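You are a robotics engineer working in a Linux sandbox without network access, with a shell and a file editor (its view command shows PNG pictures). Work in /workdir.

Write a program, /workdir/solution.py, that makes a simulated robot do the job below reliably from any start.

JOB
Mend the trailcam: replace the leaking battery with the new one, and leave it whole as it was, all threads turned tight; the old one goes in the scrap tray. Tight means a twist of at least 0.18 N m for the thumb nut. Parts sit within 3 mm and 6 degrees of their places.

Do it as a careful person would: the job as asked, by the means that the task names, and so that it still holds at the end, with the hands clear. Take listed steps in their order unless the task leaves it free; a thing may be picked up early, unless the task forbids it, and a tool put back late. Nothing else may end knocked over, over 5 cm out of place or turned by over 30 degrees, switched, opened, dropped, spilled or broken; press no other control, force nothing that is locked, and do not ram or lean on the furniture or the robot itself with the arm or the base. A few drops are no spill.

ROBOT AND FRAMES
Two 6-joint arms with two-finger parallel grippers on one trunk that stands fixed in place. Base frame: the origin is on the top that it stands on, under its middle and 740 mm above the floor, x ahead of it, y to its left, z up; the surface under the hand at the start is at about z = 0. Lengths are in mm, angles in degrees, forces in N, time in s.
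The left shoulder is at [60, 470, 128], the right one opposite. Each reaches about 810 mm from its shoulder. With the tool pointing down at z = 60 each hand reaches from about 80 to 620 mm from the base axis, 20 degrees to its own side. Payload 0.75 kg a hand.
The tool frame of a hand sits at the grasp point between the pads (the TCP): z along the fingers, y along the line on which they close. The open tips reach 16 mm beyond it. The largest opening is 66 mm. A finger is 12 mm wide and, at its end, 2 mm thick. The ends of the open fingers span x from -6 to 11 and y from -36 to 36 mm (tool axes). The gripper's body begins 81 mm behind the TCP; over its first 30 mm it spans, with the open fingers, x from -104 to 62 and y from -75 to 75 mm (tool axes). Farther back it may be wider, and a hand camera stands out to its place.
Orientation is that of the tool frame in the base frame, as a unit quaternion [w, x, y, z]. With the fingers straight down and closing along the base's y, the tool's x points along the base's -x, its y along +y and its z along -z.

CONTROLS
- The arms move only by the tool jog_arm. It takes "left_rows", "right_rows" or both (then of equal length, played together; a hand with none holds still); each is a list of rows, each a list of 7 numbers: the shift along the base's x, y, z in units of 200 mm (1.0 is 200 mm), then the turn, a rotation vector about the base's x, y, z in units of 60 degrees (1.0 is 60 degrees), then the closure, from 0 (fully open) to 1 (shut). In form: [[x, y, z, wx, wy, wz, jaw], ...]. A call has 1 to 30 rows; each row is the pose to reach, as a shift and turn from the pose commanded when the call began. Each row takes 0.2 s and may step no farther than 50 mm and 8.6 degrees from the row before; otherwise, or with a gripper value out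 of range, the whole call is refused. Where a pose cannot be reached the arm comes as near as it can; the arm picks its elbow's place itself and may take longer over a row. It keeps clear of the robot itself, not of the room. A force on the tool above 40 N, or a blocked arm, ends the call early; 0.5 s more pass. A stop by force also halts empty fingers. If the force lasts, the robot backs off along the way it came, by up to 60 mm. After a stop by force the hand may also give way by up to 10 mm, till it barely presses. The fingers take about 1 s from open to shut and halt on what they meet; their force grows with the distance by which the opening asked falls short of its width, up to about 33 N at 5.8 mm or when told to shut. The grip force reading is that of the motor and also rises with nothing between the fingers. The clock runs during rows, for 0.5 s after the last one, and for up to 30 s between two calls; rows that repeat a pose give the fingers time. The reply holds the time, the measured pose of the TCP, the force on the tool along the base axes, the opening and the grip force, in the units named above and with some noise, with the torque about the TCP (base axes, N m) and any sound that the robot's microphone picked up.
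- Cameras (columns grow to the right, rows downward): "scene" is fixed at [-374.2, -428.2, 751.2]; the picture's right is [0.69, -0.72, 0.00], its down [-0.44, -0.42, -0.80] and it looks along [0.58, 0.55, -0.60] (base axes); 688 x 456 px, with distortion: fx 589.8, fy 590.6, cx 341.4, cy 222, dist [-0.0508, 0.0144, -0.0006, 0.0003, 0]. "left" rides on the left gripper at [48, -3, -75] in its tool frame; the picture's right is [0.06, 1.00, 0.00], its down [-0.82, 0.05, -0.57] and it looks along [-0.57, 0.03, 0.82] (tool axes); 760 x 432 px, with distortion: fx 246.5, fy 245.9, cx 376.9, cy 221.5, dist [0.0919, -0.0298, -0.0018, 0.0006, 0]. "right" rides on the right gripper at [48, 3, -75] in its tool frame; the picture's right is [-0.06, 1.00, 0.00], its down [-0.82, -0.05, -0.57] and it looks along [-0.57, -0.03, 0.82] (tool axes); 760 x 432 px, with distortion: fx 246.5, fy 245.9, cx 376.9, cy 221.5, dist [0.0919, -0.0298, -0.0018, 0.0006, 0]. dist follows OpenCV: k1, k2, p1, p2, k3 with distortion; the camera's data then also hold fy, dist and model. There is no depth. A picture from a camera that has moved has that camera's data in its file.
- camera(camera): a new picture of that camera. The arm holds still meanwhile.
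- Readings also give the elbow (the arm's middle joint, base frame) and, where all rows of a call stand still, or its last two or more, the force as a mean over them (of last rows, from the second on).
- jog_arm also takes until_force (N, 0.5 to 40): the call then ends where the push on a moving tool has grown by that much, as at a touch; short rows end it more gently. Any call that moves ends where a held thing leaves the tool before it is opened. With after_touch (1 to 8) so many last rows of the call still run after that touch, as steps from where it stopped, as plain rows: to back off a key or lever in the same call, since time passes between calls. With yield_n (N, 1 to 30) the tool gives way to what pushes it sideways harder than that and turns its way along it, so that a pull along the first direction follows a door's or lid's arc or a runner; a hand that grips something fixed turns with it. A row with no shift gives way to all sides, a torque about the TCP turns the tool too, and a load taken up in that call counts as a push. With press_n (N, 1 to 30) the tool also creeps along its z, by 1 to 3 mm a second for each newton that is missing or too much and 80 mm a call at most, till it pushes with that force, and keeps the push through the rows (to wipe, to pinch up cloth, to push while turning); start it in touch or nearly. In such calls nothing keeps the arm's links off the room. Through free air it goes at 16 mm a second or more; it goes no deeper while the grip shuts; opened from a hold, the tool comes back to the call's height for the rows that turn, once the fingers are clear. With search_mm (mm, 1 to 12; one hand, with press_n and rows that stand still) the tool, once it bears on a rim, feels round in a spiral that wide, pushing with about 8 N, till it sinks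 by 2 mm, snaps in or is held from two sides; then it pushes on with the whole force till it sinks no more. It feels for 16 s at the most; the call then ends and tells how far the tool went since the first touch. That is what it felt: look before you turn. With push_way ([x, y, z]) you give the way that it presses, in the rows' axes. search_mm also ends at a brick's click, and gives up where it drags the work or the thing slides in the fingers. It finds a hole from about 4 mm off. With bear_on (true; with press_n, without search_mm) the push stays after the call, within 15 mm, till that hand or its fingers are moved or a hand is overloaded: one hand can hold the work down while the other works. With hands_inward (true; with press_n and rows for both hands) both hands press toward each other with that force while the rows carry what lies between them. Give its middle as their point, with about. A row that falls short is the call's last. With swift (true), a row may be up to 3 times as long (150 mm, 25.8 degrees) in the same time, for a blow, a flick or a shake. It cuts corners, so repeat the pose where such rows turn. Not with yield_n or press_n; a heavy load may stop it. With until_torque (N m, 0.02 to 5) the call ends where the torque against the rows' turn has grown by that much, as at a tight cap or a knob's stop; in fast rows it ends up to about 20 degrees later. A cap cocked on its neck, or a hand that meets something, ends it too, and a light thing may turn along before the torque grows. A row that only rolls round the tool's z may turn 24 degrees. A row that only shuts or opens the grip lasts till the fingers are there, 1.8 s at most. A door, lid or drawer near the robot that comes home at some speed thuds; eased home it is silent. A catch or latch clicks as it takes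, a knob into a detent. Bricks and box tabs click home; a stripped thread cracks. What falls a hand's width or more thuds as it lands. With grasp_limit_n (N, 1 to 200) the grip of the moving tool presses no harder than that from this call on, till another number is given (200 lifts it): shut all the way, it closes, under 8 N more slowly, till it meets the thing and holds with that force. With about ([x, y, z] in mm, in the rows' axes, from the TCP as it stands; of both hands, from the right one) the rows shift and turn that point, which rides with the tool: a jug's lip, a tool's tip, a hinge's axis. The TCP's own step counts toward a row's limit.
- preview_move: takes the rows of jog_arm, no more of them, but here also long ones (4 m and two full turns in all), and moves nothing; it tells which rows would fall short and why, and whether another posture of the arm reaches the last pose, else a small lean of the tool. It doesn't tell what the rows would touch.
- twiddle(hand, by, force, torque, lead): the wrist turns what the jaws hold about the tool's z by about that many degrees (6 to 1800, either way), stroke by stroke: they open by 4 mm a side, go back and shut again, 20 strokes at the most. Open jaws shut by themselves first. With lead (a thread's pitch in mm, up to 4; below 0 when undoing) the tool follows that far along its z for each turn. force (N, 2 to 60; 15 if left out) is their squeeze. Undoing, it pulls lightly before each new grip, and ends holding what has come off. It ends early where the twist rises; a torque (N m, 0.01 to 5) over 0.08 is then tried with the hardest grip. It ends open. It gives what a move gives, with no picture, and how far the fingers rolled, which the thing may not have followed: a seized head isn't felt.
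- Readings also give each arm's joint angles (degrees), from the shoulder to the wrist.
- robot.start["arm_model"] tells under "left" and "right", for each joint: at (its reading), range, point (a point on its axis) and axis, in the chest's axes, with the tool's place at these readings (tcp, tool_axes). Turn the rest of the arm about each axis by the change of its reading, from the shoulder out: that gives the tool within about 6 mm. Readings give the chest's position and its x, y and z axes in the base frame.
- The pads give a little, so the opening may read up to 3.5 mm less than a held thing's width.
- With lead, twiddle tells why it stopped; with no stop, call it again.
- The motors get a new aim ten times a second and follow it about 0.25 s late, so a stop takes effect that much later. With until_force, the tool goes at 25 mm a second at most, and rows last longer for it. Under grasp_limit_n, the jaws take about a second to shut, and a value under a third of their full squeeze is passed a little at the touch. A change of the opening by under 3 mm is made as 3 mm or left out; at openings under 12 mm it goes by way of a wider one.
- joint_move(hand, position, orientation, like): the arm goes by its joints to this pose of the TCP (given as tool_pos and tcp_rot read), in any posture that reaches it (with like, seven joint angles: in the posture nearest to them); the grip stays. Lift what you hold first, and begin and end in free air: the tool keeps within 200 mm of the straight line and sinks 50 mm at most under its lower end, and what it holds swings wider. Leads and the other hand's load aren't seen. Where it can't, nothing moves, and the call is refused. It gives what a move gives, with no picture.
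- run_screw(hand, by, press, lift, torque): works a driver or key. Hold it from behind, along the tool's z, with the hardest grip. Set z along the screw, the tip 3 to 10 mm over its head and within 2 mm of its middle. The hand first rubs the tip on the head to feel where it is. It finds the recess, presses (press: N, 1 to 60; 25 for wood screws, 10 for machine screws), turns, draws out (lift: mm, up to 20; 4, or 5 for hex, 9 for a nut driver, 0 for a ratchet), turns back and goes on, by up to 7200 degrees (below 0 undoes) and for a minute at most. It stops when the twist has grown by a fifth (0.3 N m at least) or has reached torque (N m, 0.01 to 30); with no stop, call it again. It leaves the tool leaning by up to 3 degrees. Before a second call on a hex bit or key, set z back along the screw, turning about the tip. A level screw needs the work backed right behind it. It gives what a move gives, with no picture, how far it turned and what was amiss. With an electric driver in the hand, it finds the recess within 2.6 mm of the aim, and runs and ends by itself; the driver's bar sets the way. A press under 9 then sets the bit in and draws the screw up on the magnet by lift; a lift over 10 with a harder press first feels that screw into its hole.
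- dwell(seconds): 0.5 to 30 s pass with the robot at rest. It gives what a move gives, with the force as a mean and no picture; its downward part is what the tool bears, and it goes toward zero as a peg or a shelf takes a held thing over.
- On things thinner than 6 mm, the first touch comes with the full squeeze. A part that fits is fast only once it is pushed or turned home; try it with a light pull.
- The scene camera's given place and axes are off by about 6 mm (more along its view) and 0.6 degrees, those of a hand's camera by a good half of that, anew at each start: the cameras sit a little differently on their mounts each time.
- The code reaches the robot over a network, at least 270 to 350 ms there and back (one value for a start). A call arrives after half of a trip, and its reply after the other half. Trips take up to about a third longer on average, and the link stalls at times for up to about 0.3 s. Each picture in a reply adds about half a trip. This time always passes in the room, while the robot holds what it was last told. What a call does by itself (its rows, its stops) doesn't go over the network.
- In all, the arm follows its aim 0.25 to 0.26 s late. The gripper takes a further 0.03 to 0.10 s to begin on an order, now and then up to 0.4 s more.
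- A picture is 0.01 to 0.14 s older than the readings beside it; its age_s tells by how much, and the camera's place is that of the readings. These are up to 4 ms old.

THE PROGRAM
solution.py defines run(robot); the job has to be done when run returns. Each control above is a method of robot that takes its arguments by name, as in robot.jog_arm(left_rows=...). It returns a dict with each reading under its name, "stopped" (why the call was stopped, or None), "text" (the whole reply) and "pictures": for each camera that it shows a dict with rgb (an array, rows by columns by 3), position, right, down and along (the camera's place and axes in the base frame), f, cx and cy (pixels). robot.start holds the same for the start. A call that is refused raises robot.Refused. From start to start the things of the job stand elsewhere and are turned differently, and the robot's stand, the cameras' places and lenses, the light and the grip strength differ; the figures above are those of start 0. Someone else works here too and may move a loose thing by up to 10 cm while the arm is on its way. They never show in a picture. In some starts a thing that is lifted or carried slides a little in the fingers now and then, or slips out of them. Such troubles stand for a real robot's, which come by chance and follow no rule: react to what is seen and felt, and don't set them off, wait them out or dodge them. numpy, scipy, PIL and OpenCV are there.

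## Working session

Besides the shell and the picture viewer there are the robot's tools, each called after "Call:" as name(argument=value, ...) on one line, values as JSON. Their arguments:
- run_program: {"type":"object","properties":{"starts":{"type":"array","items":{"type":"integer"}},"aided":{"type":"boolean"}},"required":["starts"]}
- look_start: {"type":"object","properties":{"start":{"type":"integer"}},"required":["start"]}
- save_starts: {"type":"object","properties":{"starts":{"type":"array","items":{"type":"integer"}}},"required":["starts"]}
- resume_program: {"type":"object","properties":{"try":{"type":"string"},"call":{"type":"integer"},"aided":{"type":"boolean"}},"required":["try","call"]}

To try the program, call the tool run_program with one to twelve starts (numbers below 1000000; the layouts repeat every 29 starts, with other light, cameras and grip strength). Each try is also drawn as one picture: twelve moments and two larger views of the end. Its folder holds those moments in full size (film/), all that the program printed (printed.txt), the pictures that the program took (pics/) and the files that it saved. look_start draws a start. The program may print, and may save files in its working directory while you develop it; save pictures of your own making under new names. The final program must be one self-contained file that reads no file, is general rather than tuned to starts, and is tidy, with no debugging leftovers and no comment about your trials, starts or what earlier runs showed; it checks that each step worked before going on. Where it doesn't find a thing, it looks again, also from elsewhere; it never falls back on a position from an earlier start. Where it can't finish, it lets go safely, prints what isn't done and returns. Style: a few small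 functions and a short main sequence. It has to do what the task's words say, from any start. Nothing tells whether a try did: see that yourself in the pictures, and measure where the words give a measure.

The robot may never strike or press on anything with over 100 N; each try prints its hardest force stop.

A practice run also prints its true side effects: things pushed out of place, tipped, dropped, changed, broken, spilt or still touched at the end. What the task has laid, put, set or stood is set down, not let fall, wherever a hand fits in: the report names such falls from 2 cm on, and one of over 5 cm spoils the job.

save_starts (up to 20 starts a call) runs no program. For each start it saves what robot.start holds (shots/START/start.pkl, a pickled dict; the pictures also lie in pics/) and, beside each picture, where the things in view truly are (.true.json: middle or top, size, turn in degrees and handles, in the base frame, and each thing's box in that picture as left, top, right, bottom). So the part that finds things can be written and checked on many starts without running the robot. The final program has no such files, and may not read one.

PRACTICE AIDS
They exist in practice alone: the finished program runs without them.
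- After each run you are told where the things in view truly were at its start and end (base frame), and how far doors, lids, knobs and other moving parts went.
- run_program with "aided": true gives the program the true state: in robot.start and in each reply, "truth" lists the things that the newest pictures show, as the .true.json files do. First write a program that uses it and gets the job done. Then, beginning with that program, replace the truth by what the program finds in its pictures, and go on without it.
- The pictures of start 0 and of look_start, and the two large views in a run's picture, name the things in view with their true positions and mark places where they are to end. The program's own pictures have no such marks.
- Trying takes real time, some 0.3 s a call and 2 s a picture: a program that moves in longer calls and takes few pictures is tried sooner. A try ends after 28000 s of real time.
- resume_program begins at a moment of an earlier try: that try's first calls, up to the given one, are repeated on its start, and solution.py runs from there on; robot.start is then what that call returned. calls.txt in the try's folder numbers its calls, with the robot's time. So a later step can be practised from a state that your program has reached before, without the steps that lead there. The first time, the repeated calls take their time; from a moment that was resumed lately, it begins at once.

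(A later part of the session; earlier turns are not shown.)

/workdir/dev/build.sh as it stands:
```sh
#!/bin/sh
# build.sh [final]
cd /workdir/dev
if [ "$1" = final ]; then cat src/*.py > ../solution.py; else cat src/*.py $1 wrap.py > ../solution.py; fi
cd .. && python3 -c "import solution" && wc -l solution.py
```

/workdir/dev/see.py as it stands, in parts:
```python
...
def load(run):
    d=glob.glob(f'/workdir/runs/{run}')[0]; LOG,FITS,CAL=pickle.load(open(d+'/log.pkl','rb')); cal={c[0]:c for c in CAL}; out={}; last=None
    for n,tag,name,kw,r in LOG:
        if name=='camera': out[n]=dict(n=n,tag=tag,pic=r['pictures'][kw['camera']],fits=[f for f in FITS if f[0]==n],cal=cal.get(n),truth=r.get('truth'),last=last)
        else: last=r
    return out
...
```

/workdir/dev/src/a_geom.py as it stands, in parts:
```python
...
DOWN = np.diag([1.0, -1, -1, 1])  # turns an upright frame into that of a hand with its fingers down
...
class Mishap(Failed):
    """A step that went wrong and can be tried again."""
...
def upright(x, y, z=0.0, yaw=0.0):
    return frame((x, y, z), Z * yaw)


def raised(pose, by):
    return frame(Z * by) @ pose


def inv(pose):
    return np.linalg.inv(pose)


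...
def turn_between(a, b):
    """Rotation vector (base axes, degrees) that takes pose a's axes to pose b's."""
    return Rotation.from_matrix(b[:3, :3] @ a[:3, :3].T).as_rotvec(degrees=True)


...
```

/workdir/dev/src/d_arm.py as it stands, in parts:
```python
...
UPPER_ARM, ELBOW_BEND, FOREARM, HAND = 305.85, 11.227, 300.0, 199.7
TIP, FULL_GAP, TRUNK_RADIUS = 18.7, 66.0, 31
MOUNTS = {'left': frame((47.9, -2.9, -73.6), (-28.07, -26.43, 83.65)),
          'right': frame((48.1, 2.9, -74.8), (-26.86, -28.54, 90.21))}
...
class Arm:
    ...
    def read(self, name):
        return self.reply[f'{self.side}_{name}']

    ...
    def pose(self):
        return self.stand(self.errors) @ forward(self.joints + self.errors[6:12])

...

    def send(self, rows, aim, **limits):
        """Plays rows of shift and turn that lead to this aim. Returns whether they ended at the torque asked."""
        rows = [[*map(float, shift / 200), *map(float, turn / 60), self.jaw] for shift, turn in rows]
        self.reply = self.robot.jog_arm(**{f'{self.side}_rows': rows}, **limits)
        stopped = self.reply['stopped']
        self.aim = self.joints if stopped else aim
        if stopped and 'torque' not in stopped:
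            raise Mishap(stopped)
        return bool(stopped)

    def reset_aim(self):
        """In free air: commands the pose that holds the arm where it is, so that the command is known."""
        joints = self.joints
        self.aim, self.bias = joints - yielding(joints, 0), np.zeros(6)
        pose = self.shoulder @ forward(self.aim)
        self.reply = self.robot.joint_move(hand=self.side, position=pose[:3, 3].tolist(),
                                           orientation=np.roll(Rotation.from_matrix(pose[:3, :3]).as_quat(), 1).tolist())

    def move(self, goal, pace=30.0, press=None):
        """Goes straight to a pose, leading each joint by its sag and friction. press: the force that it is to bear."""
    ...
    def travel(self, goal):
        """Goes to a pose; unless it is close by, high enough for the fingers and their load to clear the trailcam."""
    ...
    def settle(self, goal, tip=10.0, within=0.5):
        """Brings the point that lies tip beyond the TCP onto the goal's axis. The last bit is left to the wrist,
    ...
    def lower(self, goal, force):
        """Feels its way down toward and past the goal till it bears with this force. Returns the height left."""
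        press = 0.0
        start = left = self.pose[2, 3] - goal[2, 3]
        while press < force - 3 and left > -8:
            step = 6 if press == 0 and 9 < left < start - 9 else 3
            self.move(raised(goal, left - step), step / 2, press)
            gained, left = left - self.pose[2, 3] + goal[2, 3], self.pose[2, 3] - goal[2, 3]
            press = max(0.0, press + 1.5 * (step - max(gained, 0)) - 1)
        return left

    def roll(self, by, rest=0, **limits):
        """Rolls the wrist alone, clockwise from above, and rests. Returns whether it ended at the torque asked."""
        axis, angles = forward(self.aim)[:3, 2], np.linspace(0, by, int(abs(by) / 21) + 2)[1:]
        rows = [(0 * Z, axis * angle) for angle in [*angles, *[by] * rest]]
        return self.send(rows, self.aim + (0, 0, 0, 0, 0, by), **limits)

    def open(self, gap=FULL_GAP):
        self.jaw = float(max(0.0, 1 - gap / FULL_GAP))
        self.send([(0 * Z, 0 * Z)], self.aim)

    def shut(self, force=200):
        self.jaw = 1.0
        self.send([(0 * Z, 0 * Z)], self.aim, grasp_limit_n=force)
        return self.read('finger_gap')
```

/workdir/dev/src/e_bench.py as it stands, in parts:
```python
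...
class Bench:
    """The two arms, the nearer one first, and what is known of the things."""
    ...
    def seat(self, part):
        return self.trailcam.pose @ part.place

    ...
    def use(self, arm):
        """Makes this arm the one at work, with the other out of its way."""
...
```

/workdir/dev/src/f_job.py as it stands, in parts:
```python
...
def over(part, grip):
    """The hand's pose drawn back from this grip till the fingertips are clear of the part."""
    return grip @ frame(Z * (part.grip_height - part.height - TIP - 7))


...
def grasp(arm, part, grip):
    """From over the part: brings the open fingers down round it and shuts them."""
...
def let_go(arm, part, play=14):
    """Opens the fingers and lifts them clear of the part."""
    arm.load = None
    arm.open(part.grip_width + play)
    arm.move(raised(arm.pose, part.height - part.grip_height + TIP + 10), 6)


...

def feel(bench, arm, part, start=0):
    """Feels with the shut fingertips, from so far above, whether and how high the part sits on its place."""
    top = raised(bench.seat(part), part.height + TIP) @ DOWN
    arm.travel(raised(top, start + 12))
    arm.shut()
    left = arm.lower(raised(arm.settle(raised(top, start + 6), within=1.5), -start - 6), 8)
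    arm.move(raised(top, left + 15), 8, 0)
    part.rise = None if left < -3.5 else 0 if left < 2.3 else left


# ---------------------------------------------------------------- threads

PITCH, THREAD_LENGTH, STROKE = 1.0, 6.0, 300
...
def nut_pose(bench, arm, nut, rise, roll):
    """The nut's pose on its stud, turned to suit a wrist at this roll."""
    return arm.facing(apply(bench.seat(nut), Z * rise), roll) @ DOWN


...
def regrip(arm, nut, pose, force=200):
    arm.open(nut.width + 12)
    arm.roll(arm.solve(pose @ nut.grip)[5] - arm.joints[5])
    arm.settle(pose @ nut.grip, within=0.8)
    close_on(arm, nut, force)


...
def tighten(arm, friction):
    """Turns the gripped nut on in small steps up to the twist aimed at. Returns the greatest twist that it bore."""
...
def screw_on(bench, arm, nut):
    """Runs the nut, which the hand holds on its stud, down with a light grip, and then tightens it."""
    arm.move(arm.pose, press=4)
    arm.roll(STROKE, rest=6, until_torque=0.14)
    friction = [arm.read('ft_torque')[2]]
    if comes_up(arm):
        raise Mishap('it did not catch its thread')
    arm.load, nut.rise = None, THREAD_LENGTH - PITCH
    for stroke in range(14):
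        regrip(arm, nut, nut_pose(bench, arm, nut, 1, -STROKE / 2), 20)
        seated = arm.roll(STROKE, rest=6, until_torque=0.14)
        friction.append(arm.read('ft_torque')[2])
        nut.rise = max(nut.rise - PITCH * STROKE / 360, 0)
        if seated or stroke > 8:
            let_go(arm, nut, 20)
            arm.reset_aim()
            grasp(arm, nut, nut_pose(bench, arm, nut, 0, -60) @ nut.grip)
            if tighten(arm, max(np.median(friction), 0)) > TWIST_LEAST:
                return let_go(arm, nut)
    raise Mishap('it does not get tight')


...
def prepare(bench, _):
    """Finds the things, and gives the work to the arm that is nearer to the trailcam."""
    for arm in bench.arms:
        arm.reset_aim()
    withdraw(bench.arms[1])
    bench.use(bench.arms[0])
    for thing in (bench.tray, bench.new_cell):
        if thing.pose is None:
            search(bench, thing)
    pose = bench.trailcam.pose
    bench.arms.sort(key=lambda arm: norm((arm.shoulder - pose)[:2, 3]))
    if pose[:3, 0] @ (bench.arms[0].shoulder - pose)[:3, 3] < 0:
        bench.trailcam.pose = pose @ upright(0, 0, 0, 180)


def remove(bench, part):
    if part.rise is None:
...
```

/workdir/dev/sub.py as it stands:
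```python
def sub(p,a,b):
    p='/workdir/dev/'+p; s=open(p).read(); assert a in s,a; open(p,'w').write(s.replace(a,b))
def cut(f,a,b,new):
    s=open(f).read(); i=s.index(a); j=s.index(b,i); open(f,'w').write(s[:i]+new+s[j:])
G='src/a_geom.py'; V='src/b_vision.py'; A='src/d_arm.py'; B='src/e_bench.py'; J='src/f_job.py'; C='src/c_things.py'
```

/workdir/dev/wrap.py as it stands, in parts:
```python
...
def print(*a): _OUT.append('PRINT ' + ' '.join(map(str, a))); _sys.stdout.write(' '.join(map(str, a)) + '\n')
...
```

```bash
cd /workdir/dev; cat > mounts.py <<'E'
from see import *
for d in sorted(glob.glob('/workdir/runs/'+sys.argv[1])):
    LOG,FITS,CAL=pickle.load(open(d+'/log.pkl','rb')); seen={}
    for c in CAL: seen[c[1]]=c
    ns=[(e[0],e[3]['camera']) for e in LOG if e[1].endswith('find_mount')]
    o=[]
    for side,c in seen.items():
        M=c[4]@inv(MOUNTS[side]); sh=[max([f[1] for f in FITS if f[0]==n][:12]) for n,s in ns if s==side]
        o.append(f"{side[0]} pos {(c[4]-MOUNTS[side])[:3,3]} rot {turn_between(np.eye(4),M)} share {np.round(sh,2)} cam {c[2][12:18]}")
    print(d[-11:],'\n            '.join(o))
E
python3 mounts.py '02[23]_*'; grep -n "find_mount" ../runs/023_start25/out.txt
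```

```text
022_start10 l pos [ 3.38 -0.62  0.49] rot [ 0.06 -0.04 -0.08] share [0.98 0.93] cam [ 0.26 -0.2   0.25  0.04 -0.04 -0.09]
022_start15 l pos [-3.63  2.11  2.3 ] rot [-0.14 -0.08  0.09] share [0.92 0.91] cam [ 0.05 -0.2   0.21 -0.09 -0.1  -0.02]
022_start17 l pos [-4.87  0.66  4.49] rot [-0.14 -0.13  0.15] share [0.98 0.89] cam [-0.18 -0.05  0.18 -0.15  0.    0.03]
            r pos [-1.08  1.17  1.31] rot [ 0.04 -0.02  0.06] share [1.   0.89] cam [ 0.46  0.16 -0.05  0.15 -0.06 -0.03]
022_start18 l pos [-2.9   1.03  4.1 ] rot [-0.12 -0.14  0.05] share [0.96 0.94] cam [ 0.   -0.37  0.16 -0.12 -0.13  0.03]
            r pos [-3.47 -1.    2.8 ] rot [-0.1   0.16  0.22] share [0.94 0.93] cam [ 0.59  0.06 -0.05 -0.05  0.25  0.11]
022_start21 l pos [-0.83  0.38  0.56] rot [ 0.08 -0.11 -0.18] share [0.97 0.93] cam [ 0.12 -0.06 -0.06 -0.01 -0.1   0.  ]
022_start25 l pos [ 5.13 -3.96 -5.65] rot [-0.18 -0.04  0.24] share [0.99 0.9 ] cam [ 1.24 -0.15 -0.4  -0.26  0.   -0.05]
            r pos [3.16 0.49 2.57] rot [-0.17  0.1   0.28] share [0.99 0.85] cam [ 0.36  0.12 -0.08  0.1   0.27 -0.03]
022_start26 l pos [-4.75  0.71  5.39] rot [-0.18 -0.17  0.26] share [0.96 0.91] cam [ 0.02  0.06  0.07 -0.02 -0.15 -0.03]
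022_start28 l pos [3.28 2.05 2.42] rot [-0.06 -0.13 -0.09] share [0.97 0.93] cam [-0.02 -0.13  0.08 -0.18 -0.06 -0.08]
            r pos [-0.63  0.43  1.84] rot [-0.22  0.11  0.36] share [0.99 0.88] cam [ 0.46  0.06 -0.08 -0.05  0.18 -0.01]
/023_start0 l pos [-1.   -2.97 -0.66] rot [ 0.02 -0.1   0.04] share [0.9  0.92] cam [ 0.2   0.12  0.01  0.05 -0.04  0.01]
            r pos [-2.72  2.09  4.62] rot [-0.15 -0.02  0.3 ] share [0.97 0.9 ] cam [ 0.11  0.09 -0.28  0.02  0.01  0.01]
/023_start1 l pos [-0.18 -1.4  -6.12] rot [ 0.08 -0.05 -0.08] share [0.94 0.94] cam [ 0.09 -0.4   0.1  -0.   -0.04  0.04]
023_start16 l pos [-5.83  2.2   1.12] rot [-0.23 -0.1   0.26] share [0.93 0.95] cam [ 0.04 -0.31  0.1   0.01 -0.04  0.03]
/023_start2 l pos [-3.65 -0.07 -0.12] rot [ 0.   -0.09 -0.14] share [0.96 0.92] cam [-0.09  0.07  0.22 -0.16 -0.01 -0.04]
023_start22 l pos [-0.24  1.55 -1.94] rot [ 0.01 -0.11  0.02] share [0.96 0.85] cam [ 0.1  -0.23  0.07 -0.14 -0.03 -0.03]
023_start23 l pos [2.89 1.91 1.28] rot [-0.02 -0.11 -0.05] share [1.   0.92] cam [ 0.2  -0.02  0.2  -0.02 -0.22  0.01]
023_start24 l pos [2.05 2.24 2.25] rot [-0.05  0.06 -0.06] share [0.99 0.94] cam [0.38 0.11 0.13 0.02 0.14 0.02]
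023_start25 l pos [ 5.13 -3.95 -5.65] rot [-0.18 -0.04  0.24] share [0.99 0.9 ] cam [ 1.38 -0.15 -0.15 -0.29 -0.04 -0.05]
            r pos [3.15 0.49 2.57] rot [-0.16  0.1   0.28] share [0.99 0.88] cam [ 0.38  0.18 -0.02  0.1   0.25 -0.03]
/023_start3 l pos [ 1.28 -0.39  0.74] rot [ 0.02 -0.02 -0.11] share [0.99 0.91] cam [ 0.15 -0.12  0.04 -0.14  0.06  0.02]
/023_start4 l pos [-1.01  4.29  4.72] rot [-0.02  0.09 -0.16] share [0.94 0.94] cam [ 0.   -0.18  0.09 -0.15  0.54  0.04]
/023_start5 l pos [0.51 0.88 2.56] rot [-0.04 -0.15 -0.01] share [0.99 0.9 ] cam [ 0.12 -0.15  0.01 -0.02 -0.28 -0.01]
/023_start7 l pos [-2.36  0.14  3.3 ] rot [ 0.09 -0.12 -0.17] share [0.94 0.86] cam [ 0.07 -0.22  0.17 -0.2  -0.03 -0.04]
16:6 prepare/use/survey/find_mount PICTURE left
34:19 prepare/use/survey/find_mount PICTURE left
685:272 take/pick_up/use/survey/find_mount PICTURE right
703:285 take/pick_up/use/survey/find_mount PICTURE right
```

```bash
cd /workdir/dev; cp -r src old/v4; python3 - <<'E'
from sub import *
cut(A,"        press = 0.0\n        start = left","    def roll(",'''        press, gained = 0.0, 0.0
        start = left = self.pose[2, 3] - goal[2, 3]
        while (press < force - 3 or gained > 0.6) and left > -8:
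            step = 6 if press == 0 and 9 < left < start - 9 else 3
            self.move(raised(goal, left - step), step / 2, press)
            gained, left = left - self.pose[2, 3] + goal[2, 3], self.pose[2, 3] - goal[2, 3]
            press = np.clip(press + 1.5 * (step - max(gained, 0)) - 1, 0, force - 3)
        return left

''')
sub(A,"TIP, FULL_GAP, TRUNK_RADIUS = 18.7,","TIP, FULL_GAP, TRUNK_RADIUS = 18.4,")
cut(J,"def feel(","# ---------------------------------------------------------------- threads",'''def touch(bench, arm, part, start=0):
    """Feels with the shut fingertips, from so far above, for the part's top. Returns its height over its place."""
    top = raised(bench.seat(part), part.height + TIP) @ DOWN
    arm.travel(raised(top, start + 12))
    arm.shut()
    left = arm.lower(raised(arm.settle(raised(top, start + 7), within=1.5), -start - 7), 11)
    arm.move(raised(top, left + 15), 8, 0)
    return left


def feel(bench, arm, part, start=0):
    """Notes by touch whether and how high the part sits on its place."""
    height = touch(bench, arm, part, start)
    part.rise = None if height < -3.5 else 0 if height < 2.3 else height


''')
sub(J,"regrip(arm, nut, nut_pose(bench, arm, nut, 1, -STROKE / 2), 20)","regrip(arm, nut, nut_pose(bench, arm, nut, max(nut.rise, 1), -STROKE / 2), 20)")
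sub(J,"grasp(arm, nut, nut_pose(bench, arm, nut, 0, -60) @ nut.grip)","grasp(arm, nut, nut_pose(bench, arm, nut, nut.rise, -60) @ nut.grip)")
sub(J,'''        bench.trailcam.pose = pose @ upright(0, 0, 0, 180)
''','''        bench.trailcam.pose = pose @ upright(0, 0, 0, 180)
    arm = bench.use(bench.arms[0])
    arm.correct_height(touch(bench, arm, bench.cover))
''')
sub(J,'"""Finds the things, and gives the work to the arm that is nearer to the trailcam."""','"""Finds the things, gives the work to the arm that is nearer to the trailcam, and has it feel the cover\'s height."""')
sub(A,'''    def send(self''','''    def correct_height(self, by):
        """Takes in that the fingertips lie lower, by so much, than the camera made them out to be."""
        if abs(by) > 5:
            self.calibrated = False
            raise Mishap('touch and sight disagree')
        self.errors[[2, 14]] -= by

    def send(self''')
E
cat > t_twist.py <<'E'


def run(robot):
    bench = Bench(robot); prepare(bench, None); arm = bench.arm; nut = bench.nuts[0]
    def undo():
        grasp(arm, nut, nut_pose(bench, arm, nut, 0, 100) @ nut.grip); o = []
        for i in range(26):
            arm.roll(-1.5, rest=6); o.append(arm.read('ft_torque')[2])
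        print('undo', o)
        arm.roll(-120); 
    arm.travel(over(nut, nut_pose(bench, arm, nut, 0, 100) @ nut.grip)); undo()
    for k in range(2):
        regrip(arm, nut, nut_pose(bench, arm, nut, 1, -STROKE / 2), 20)
        print(arm.roll(STROKE, rest=6, until_torque=0.14))
        let_go(arm, nut, 20); arm.reset_aim()
        if k:
            grasp(arm, nut, nut_pose(bench, arm, nut, 0, -60) @ nut.grip)
            print(tighten(arm, 0.04)); let_go(arm, nut, 20)
        undo()
E
./build.sh t_twist.py
```

```text
1358 solution.py
```

Call:
run_program(starts=[25,1], aided=true)

```text
start 25: the program ran to its end; ended at 412 s after 190 calls; force stops 0; side effects: cam nut left is still touched; picture: runs/024_start25/film.png
truly, at the start (base frame, mm): new battery middle [138.0, -175.0, 25.0], turned -45.0 degrees; top cover middle [140.0, 70.0, 145.0], turned -90.0 degrees; thumb nut middle [140.0, 126.0, 174.0], turned -90.0 degrees; thumb nut middle [140.0, 14.0, 174.0], turned -90.0 degrees; cam scrap top [59.0, 270.0, 4.0], turned 68.0 degrees; leaflet middle [386.0, 477.0, 133.0], turned -101.0 degrees; mug middle [498.0, -443.0, 48.0], turned -60.0 degrees; scrap tray middle [59.0, 270.0, 13.0], turned 68.0 degrees
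truly, at the end (base frame, mm): new battery middle [138.0, -175.0, 25.0], turned -45.0 degrees; top cover middle [140.0, 70.0, 145.0], turned -90.0 degrees; thumb nut middle [140.0, 126.0, 174.0], turned 45.0 degrees; thumb nut middle [140.0, 14.0, 174.0], turned -90.0 degrees; cam scrap top [59.0, 270.0, 4.0], turned 68.0 degrees; scrap tray middle [59.0, 270.0, 13.0], turned 68.0 degrees; mug middle [498.0, -443.0, 48.0], turned -60.0 degrees; leaflet middle [386.0, 477.0, 133.0], turned -101.0 degrees
undo [-0.12, -0.17, -0.08, -0.07, -0.08, -0.07, -0.09, -0.08, -0.05, -0.04, -0.06, -0.08, -0.04, -0.05, -0.05, -0.05, -0.05, -0.03, -0.07, -0.06, -0.03, -0.04, -0.02, -0.07, -0.06, -0.05]
True
undo [-0.18, -0.23, -0.26, -0.25, -0.2, -0.16, -0.09, -0.14, -0.17, -0.14, -0.12, -0.14, -0.13, -0.07, -0.1, -0.09, -0.07, -0.08, -0.03, -0.08, -0.05, -0.06, -0.04, -0.05, -0.07, -0.07]
True
0.30000000000000004
undo [-0.2, -0.25, -0.32, -0.3, -0.25, -0.35, -0.31, -0.23, -0.29, -0.22, -0.18, -0.23, -0.25, -0.16, -0.18, -0.16, -0.13, -0.11, -0.08, -0.12, -0.07, -0.08, -0.07, -0.09, -0.05, -0.06]

start 1: the program ran to its end; ended at 374 s after 177 calls; force stops 0; side effects: cam nut left is still touched; picture: runs/024_start1/film.png
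truly, at the start (base frame, mm): new battery middle [154.0, 55.0, 25.0], turned -15.0 degrees; top cover middle [290.0, 120.0, 145.0], turned -90.0 degrees; thumb nut middle [290.0, 176.0, 174.0], turned -90.0 degrees; thumb nut middle [290.0, 64.0, 174.0], turned -90.0 degrees; cam scrap top [279.0, 347.0, 4.0], turned -58.0 degrees; leaflet middle [532.0, 450.0, 133.0], turned -77.0 degrees; scrap tray middle [279.0, 347.0, 13.0], turned -58.0 degrees
truly, at the end (base frame, mm): new battery middle [154.0, 55.0, 25.0], turned -15.0 degrees; top cover middle [290.0, 120.0, 145.0], turned -90.0 degrees; thumb nut middle [290.0, 176.0, 174.0], turned 49.0 degrees; thumb nut middle [290.0, 64.0, 174.0], turned -90.0 degrees; cam scrap top [279.0, 347.0, 4.0], turned -58.0 degrees; scrap tray middle [279.0, 347.0, 13.0], turned -58.0 degrees; leaflet middle [532.0, 450.0, 133.0], turned -77.0 degrees
undo [-0.14, -0.16, -0.11, -0.12, -0.14, -0.11, -0.07, -0.06, -0.08, -0.06, -0.06, -0.06, -0.06, -0.04, -0.1, -0.09, -0.06, -0.07, -0.08, -0.07, -0.07, -0.02, -0.04, -0.02, -0.05, -0.08]
True
undo [-0.11, -0.22, -0.19, -0.25, -0.24, -0.21, -0.26, -0.22, -0.21, -0.18, -0.16, -0.15, -0.16, -0.08, -0.1, -0.09, -0.06, -0.1, -0.08, -0.08, -0.07, -0.04, -0.02, -0.08, -0.04, -0.03]
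True
0.32
undo [-0.19, -0.31, -0.35, -0.33, -0.32, -0.29, -0.28, -0.25, -0.25, -0.24, -0.23, -0.21, -0.17, -0.21, -0.13, -0.14, -0.15, -0.15, -0.08, -0.05, -0.09, -0.06, -0.07, -0.07, -0.03, -0.07]
```

```bash
cd /workdir/dev; ./build.sh
```

```text
1339 solution.py
```

Call:
run_program(starts=[100,101,102,103,104,105,106,107,108,109,110,111])

```text
start 100: the program ran to its end; ended at 1454 s after 677 calls; force stops 0; side effects: none; picture: runs/025_start100/film.png
truly, at the start (base frame, mm): new battery middle [242.0, 32.0, 25.0], turned 63.0 degrees; top cover middle [140.0, 70.0, 145.0], turned -90.0 degrees; thumb nut middle [140.0, 126.0, 174.0], turned -90.0 degrees; thumb nut middle [140.0, 14.0, 174.0], turned -90.0 degrees; cam scrap top [14.0, 304.0, 4.0], turned -98.0 degrees; leaflet middle [391.0, 383.0, 133.0], turned -96.0 degrees; mug middle [498.0, -443.0, 48.0], turned -60.0 degrees
truly, at the end (base frame, mm): top cover middle [140.0, 71.0, 145.0], turned -90.0 degrees; thumb nut middle [140.0, 126.0, 174.0], turned 60.0 degrees; thumb nut middle [140.0, 14.0, 174.0], turned 66.0 degrees; leaking battery middle [15.0, 303.0, 29.0], turned -108.0 degrees; cam scrap top [14.0, 303.0, 4.0], turned -98.0 degrees; leaflet middle [391.0, 383.0, 133.0], turned -96.0 degrees; mug middle [498.0, -443.0, 48.0], turned -60.0 degrees; scrap tray middle [14.0, 303.0, 13.0], turned -98.0 degrees
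The trailcam is mended.

start 101: the program ran to its end; ended at 1308 s after 613 calls; force stops 0; side effects: none; picture: runs/025_start101/film.png
truly, at the start (base frame, mm): new battery middle [271.0, 184.0, 25.0], turned -102.0 degrees; top cover middle [140.0, 70.0, 145.0], turned -90.0 degrees; thumb nut middle [140.0, 126.0, 174.0], turned -90.0 degrees; thumb nut middle [140.0, 14.0, 174.0], turned -90.0 degrees; cam scrap top [177.0, 230.0, 4.0], turned 64.0 degrees; leaflet middle [432.0, 361.0, 133.0], turned -92.0 degrees; mug middle [498.0, -443.0, 48.0], turned -60.0 degrees; scrap tray middle [177.0, 230.0, 13.0], turned 64.0 degrees
truly, at the end (base frame, mm): top cover middle [141.0, 70.0, 145.0], turned -90.0 degrees; thumb nut middle [140.0, 126.0, 174.0], turned 126.0 degrees; thumb nut middle [140.0, 14.0, 174.0], turned 119.0 degrees; leaking battery middle [177.0, 228.0, 29.0], turned -25.0 degrees; cam scrap top [177.0, 230.0, 4.0], turned 64.0 degrees; leaflet middle [432.0, 361.0, 133.0], turned -92.0 degrees; mug middle [498.0, -443.0, 48.0], turned -60.0 degrees; scrap tray middle [177.0, 230.0, 13.0], turned 64.0 degrees
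The trailcam is mended.

start 102: the program ran to its end; ended at 1418 s after 675 calls; force stops 0; side effects: none; picture: runs/025_start102/film.png
truly, at the start (base frame, mm): new battery middle [155.0, -68.0, 25.0], turned -59.0 degrees; top cover middle [290.0, 120.0, 145.0], turned -90.0 degrees; thumb nut middle [290.0, 176.0, 174.0], turned -90.0 degrees; thumb nut middle [290.0, 64.0, 174.0], turned -90.0 degrees; cam scrap top [226.0, 261.0, 4.0], turned 53.0 degrees; scrap tray middle [226.0, 261.0, 13.0], turned 53.0 degrees; leaflet middle [574.0, 420.0, 133.0], turned -108.0 degrees
truly, at the end (base frame, mm): top cover middle [289.0, 121.0, 145.0], turned -90.0 degrees; thumb nut middle [290.0, 176.0, 174.0], turned 120.0 degrees; thumb nut middle [290.0, 64.0, 174.0], turned 112.0 degrees; leaking battery middle [226.0, 261.0, 29.0], turned 163.0 degrees; scrap tray middle [226.0, 261.0, 13.0], turned 53.0 degrees; leaflet middle [574.0, 420.0, 133.0], turned -108.0 degrees
fit contact bar: it has been moved
The trailcam is mended.

start 103: the program ran to its end; ended at 1409 s after 646 calls; force stops 0; side effects: none; picture: runs/025_start103/film.png
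truly, at the start (base frame, mm): new battery middle [173.0, 59.0, 25.0], turned 43.0 degrees; top cover middle [290.0, 120.0, 145.0], turned -90.0 degrees; thumb nut middle [290.0, 176.0, 174.0], turned -90.0 degrees; thumb nut middle [290.0, 64.0, 174.0], turned -90.0 degrees; cam scrap top [283.0, 287.0, 4.0], turned -134.0 degrees; scrap tray middle [283.0, 287.0, 13.0], turned -134.0 degrees; leaflet middle [625.0, 410.0, 133.0], turned -84.0 degrees
truly, at the end (base frame, mm): top cover middle [289.0, 121.0, 145.0], turned -90.0 degrees; thumb nut middle [290.0, 176.0, 174.0], turned 125.0 degrees; thumb nut middle [290.0, 64.0, 174.0], turned 139.0 degrees; leaking battery middle [283.0, 286.0, 29.0], turned -25.0 degrees; cam scrap top [284.0, 287.0, 4.0], turned -134.0 degrees; scrap tray middle [284.0, 287.0, 13.0], turned -134.0 degrees; leaflet middle [625.0, 410.0, 133.0], turned -84.0 degrees
The trailcam is mended.

start 104: the program ran to its end; ended at 1959 s after 968 calls; force stops 0; side effects: none; picture: runs/025_start104/film.png
truly, at the start (base frame, mm): new battery middle [182.0, -132.0, 25.0], turned -30.0 degrees; top cover middle [240.0, 120.0, 145.0], turned -90.0 degrees; thumb nut middle [240.0, 176.0, 174.0], turned -90.0 degrees; thumb nut middle [240.0, 64.0, 174.0], turned -90.0 degrees; cam scrap top [358.0, 335.0, 4.0], turned -119.0 degrees; scrap tray middle [358.0, 335.0, 13.0], turned -119.0 degrees; leaflet middle [581.0, 500.0, 133.0], turned -82.0 degrees; mug middle [598.0, -393.0, 48.0], turned -60.0 degrees
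truly, at the end (base frame, mm): top cover middle [239.0, 121.0, 145.0], turned -90.0 degrees; thumb nut middle [240.0, 176.0, 174.0], turned 118.0 degrees; thumb nut middle [240.0, 64.0, 174.0], turned 138.0 degrees; leaking battery middle [358.0, 335.0, 29.0], turned -21.0 degrees; cam scrap top [358.0, 335.0, 4.0], turned -119.0 degrees; scrap tray middle [358.0, 335.0, 13.0], turned -119.0 degrees; leaflet middle [581.0, 500.0, 133.0], turned -82.0 degrees; mug middle [598.0, -393.0, 48.0], turned -60.0 degrees
fit cover: it does not go in
The trailcam is mended.

start 105: the program ran to its end; ended at 1621 s after 749 calls; force stops 0; side effects: none; picture: runs/025_start105/film.png
truly, at the start (base frame, mm): new battery middle [179.0, -124.0, 25.0], turned 62.0 degrees; top cover middle [290.0, 70.0, 145.0], turned -90.0 degrees; thumb nut middle [290.0, 126.0, 174.0], turned -90.0 degrees; thumb nut middle [290.0, 14.0, 174.0], turned -90.0 degrees; cam scrap top [244.0, 254.0, 4.0], turned -54.0 degrees; scrap tray middle [244.0, 254.0, 13.0], turned -54.0 degrees; leaflet middle [511.0, 373.0, 133.0], turned -111.0 degrees; mug middle [648.0, -443.0, 48.0], turned -60.0 degrees
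truly, at the end (base frame, mm): top cover middle [289.0, 70.0, 145.0], turned -90.0 degrees; thumb nut middle [290.0, 126.0, 174.0], turned 117.0 degrees; thumb nut middle [290.0, 14.0, 174.0], turned 130.0 degrees; leaking battery middle [244.0, 254.0, 29.0], turned -54.0 degrees; cam scrap top [244.0, 254.0, 4.0], turned -54.0 degrees; leaflet middle [511.0, 373.0, 133.0], turned -111.0 degrees; scrap tray middle [244.0, 254.0, 13.0], turned -54.0 degrees
The trailcam is mended.

start 106: the program ran to its end; ended at 1440 s after 675 calls; force stops 0; side effects: none; picture: runs/025_start106/film.png
truly, at the start (base frame, mm): new battery middle [267.0, 62.0, 25.0], turned 62.0 degrees; top cover middle [140.0, 70.0, 145.0], turned -90.0 degrees; thumb nut middle [140.0, 126.0, 174.0], turned -90.0 degrees; thumb nut middle [140.0, 14.0, 174.0], turned -90.0 degrees; leaflet middle [406.0, 421.0, 133.0], turned -94.0 degrees; mug middle [498.0, -443.0, 48.0], turned -60.0 degrees; scrap tray middle [197.0, 203.0, 13.0], turned -100.0 degrees
truly, at the end (base frame, mm): top cover middle [139.0, 71.0, 145.0], turned -90.0 degrees; thumb nut middle [140.0, 126.0, 174.0], turned 125.0 degrees; thumb nut middle [140.0, 14.0, 174.0], turned 108.0 degrees; leaking battery middle [199.0, 202.0, 29.0], turned 19.0 degrees; cam scrap top [197.0, 203.0, 4.0], turned -100.0 degrees; leaflet middle [406.0, 421.0, 133.0], turned -94.0 degrees; mug middle [498.0, -443.0, 48.0], turned -60.0 degrees; scrap tray middle [197.0, 203.0, 13.0], turned -100.0 degrees
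The trailcam is mended.

start 107: the program ran to its end; ended at 1412 s after 667 calls; force stops 0; side effects: none; picture: runs/025_start107/film.png
truly, at the start (base frame, mm): new battery middle [120.0, 187.0, 25.0], turned 5.0 degrees; top cover middle [290.0, 120.0, 145.0], turned -90.0 degrees; thumb nut middle [290.0, 176.0, 174.0], turned -90.0 degrees; thumb nut middle [290.0, 64.0, 174.0], turned -90.0 degrees; cam scrap top [230.0, 271.0, 4.0], turned -177.0 degrees; scrap tray middle [230.0, 271.0, 13.0], turned -177.0 degrees; leaflet middle [597.0, 440.0, 133.0], turned -107.0 degrees
truly, at the end (base frame, mm): contact bar middle [289.0, 121.0, 153.0], turned -90.0 degrees; top cover middle [289.0, 119.0, 145.0], turned -90.0 degrees; thumb nut middle [290.0, 176.0, 174.0], turned 137.0 degrees; thumb nut middle [290.0, 64.0, 174.0], turned 116.0 degrees; leaking battery middle [228.0, 272.0, 29.0], turned 14.0 degrees; cam scrap top [230.0, 271.0, 4.0], turned -177.0 degrees; scrap tray middle [230.0, 271.0, 13.0], turned -177.0 degrees; leaflet middle [597.0, 440.0, 133.0], turned -107.0 degrees
The trailcam is mended.

start 108: the program ran to its end; ended at 1404 s after 677 calls; force stops 0; side effects: none; picture: runs/025_start108/film.png
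truly, at the start (base frame, mm): new battery middle [191.0, 223.0, 25.0], turned -26.0 degrees; top cover middle [140.0, 70.0, 145.0], turned -90.0 degrees; thumb nut middle [140.0, 126.0, 174.0], turned -90.0 degrees; thumb nut middle [140.0, 14.0, 174.0], turned -90.0 degrees; cam scrap top [58.0, 230.0, 4.0], turned -90.0 degrees; leaflet middle [369.0, 355.0, 133.0], turned -102.0 degrees; mug middle [498.0, -443.0, 48.0], turned -60.0 degrees; scrap tray middle [58.0, 230.0, 13.0], turned -90.0 degrees
truly, at the end (base frame, mm): top cover middle [140.0, 70.0, 145.0], turned -90.0 degrees; thumb nut middle [140.0, 126.0, 174.0], turned 111.0 degrees; thumb nut middle [140.0, 14.0, 174.0], turned -66.0 degrees; leaking battery middle [60.0, 229.0, 29.0], turned -109.0 degrees; cam scrap top [58.0, 229.0, 4.0], turned -90.0 degrees; leaflet middle [369.0, 355.0, 133.0], turned -102.0 degrees; mug middle [498.0, -443.0, 48.0], turned -60.0 degrees; scrap tray middle [58.0, 229.0, 13.0], turned -90.0 degrees
fit thumb nut: it has been moved
The trailcam is mended.

start 109: the program ran to its end; ended at 1463 s after 703 calls; force stops 0; side effects: none; picture: runs/025_start109/film.png
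truly, at the start (base frame, mm): new battery middle [113.0, 118.0, 25.0], turned -55.0 degrees; top cover middle [240.0, 70.0, 145.0], turned -90.0 degrees; thumb nut middle [240.0, 126.0, 174.0], turned -90.0 degrees; thumb nut middle [240.0, 14.0, 174.0], turned -90.0 degrees; scrap tray middle [141.0, 265.0, 13.0], turned -53.0 degrees; leaflet middle [537.0, 460.0, 133.0], turned -107.0 degrees; mug middle [598.0, -443.0, 48.0], turned -60.0 degrees
truly, at the end (base frame, mm): top cover middle [241.0, 70.0, 145.0], turned -90.0 degrees; thumb nut middle [240.0, 126.0, 174.0], turned 113.0 degrees; thumb nut middle [240.0, 14.0, 174.0], turned 137.0 degrees; leaking battery middle [142.0, 265.0, 29.0], turned -62.0 degrees; leaflet middle [537.0, 460.0, 133.0], turned -107.0 degrees; scrap tray middle [142.0, 264.0, 13.0], turned -53.0 degrees; mug middle [598.0, -443.0, 48.0], turned -60.0 degrees
fit contact bar: it has been moved
The trailcam is mended.

start 110: the program ran to its end; ended at 611 s after 281 calls; force stops 0; side effects: none; picture: runs/025_start110/film.png
truly, at the start (base frame, mm): new battery middle [329.0, 58.0, 25.0], turned -67.0 degrees; top cover middle [240.0, 70.0, 145.0], turned -90.0 degrees; thumb nut middle [240.0, 126.0, 174.0], turned -90.0 degrees; thumb nut middle [240.0, 14.0, 174.0], turned -90.0 degrees; cam scrap top [259.0, 298.0, 4.0], turned -130.0 degrees; leaflet middle [549.0, 398.0, 133.0], turned -90.0 degrees; scrap tray middle [259.0, 298.0, 13.0], turned -130.0 degrees; mug middle [598.0, -443.0, 48.0], turned -60.0 degrees
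truly, at the end (base frame, mm): new battery middle [329.0, 58.0, 25.0], turned -67.0 degrees; top cover middle [252.0, 71.0, 154.0], turned -90.0 degrees; thumb nut middle [75.0, 180.0, 9.0], turned -36.0 degrees; thumb nut middle [129.0, 251.0, 9.0], turned -4.0 degrees; cam scrap top [259.0, 298.0, 4.0], turned -130.0 degrees; scrap tray middle [259.0, 298.0, 13.0], turned -130.0 degrees; leaflet middle [549.0, 398.0, 133.0], turned -90.0 degrees; mug middle [598.0, -443.0, 48.0], turned -60.0 degrees
remove cover: stopped in row 16 (left hand): the held thing left the tool; the commanded pose is now the measured one
remove cover: the fingers came down on something
remove cover: the fingers came down on something
remove cover: the fingers came down on something
remove cover: the fingers came down on something
Stopped, as the cover could not be handled. Not done: remove cover, remove contact bar, scrap leaking battery, fit new battery, fit contact bar, fit cover, fit thumb nut, fit thumb nut

start 111: the program ran to its end; ended at 771 s after 357 calls; force stops 0; side effects: none; picture: runs/025_start111/film.png
truly, at the start (base frame, mm): new battery middle [318.0, 221.0, 25.0], turned -158.0 degrees; top cover middle [240.0, 70.0, 145.0], turned -90.0 degrees; thumb nut middle [240.0, 126.0, 174.0], turned -90.0 degrees; thumb nut middle [240.0, 14.0, 174.0], turned -90.0 degrees; cam scrap top [281.0, 384.0, 4.0], turned -111.0 degrees; scrap tray middle [281.0, 384.0, 13.0], turned -111.0 degrees; leaflet middle [533.0, 435.0, 133.0], turned -88.0 degrees; mug middle [598.0, -443.0, 48.0], turned -60.0 degrees
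truly, at the end (base frame, mm): battery middle [240.0, 100.0, 122.0], turned -90.0 degrees; battery middle [240.0, 40.0, 122.0], turned -90.0 degrees; new battery middle [318.0, 221.0, 25.0], turned -158.0 degrees; contact bar middle [588.0, 99.0, 6.0], turned -141.0 degrees; top cover middle [288.0, 546.0, 20.0], turned -29.0 degrees; thumb nut middle [80.0, 184.0, 9.0], turned -32.0 degrees; thumb nut middle [131.0, 257.0, 9.0], turned 0.0 degrees; leaking battery middle [728.0, 696.0, -15.0], turned -56.0 degrees; cam scrap top [281.0, 384.0, 4.0], turned -111.0 degrees; scrap tray middle [281.0, 384.0, 13.0], turned -111.0 degrees; leaflet middle [533.0, 435.0, 133.0], turned -88.0 degrees; mug middle [598.0, -443.0, 48.0], turned -60.0 degrees
scrap leaking battery: stopped in row 16 (left hand): the held thing left the tool; the commanded pose is now the measured one
Stopped, as no hand can get at the leaking battery. Not done: scrap leaking battery, fit new battery, fit contact bar, fit cover, fit thumb nut, fit thumb nut
```

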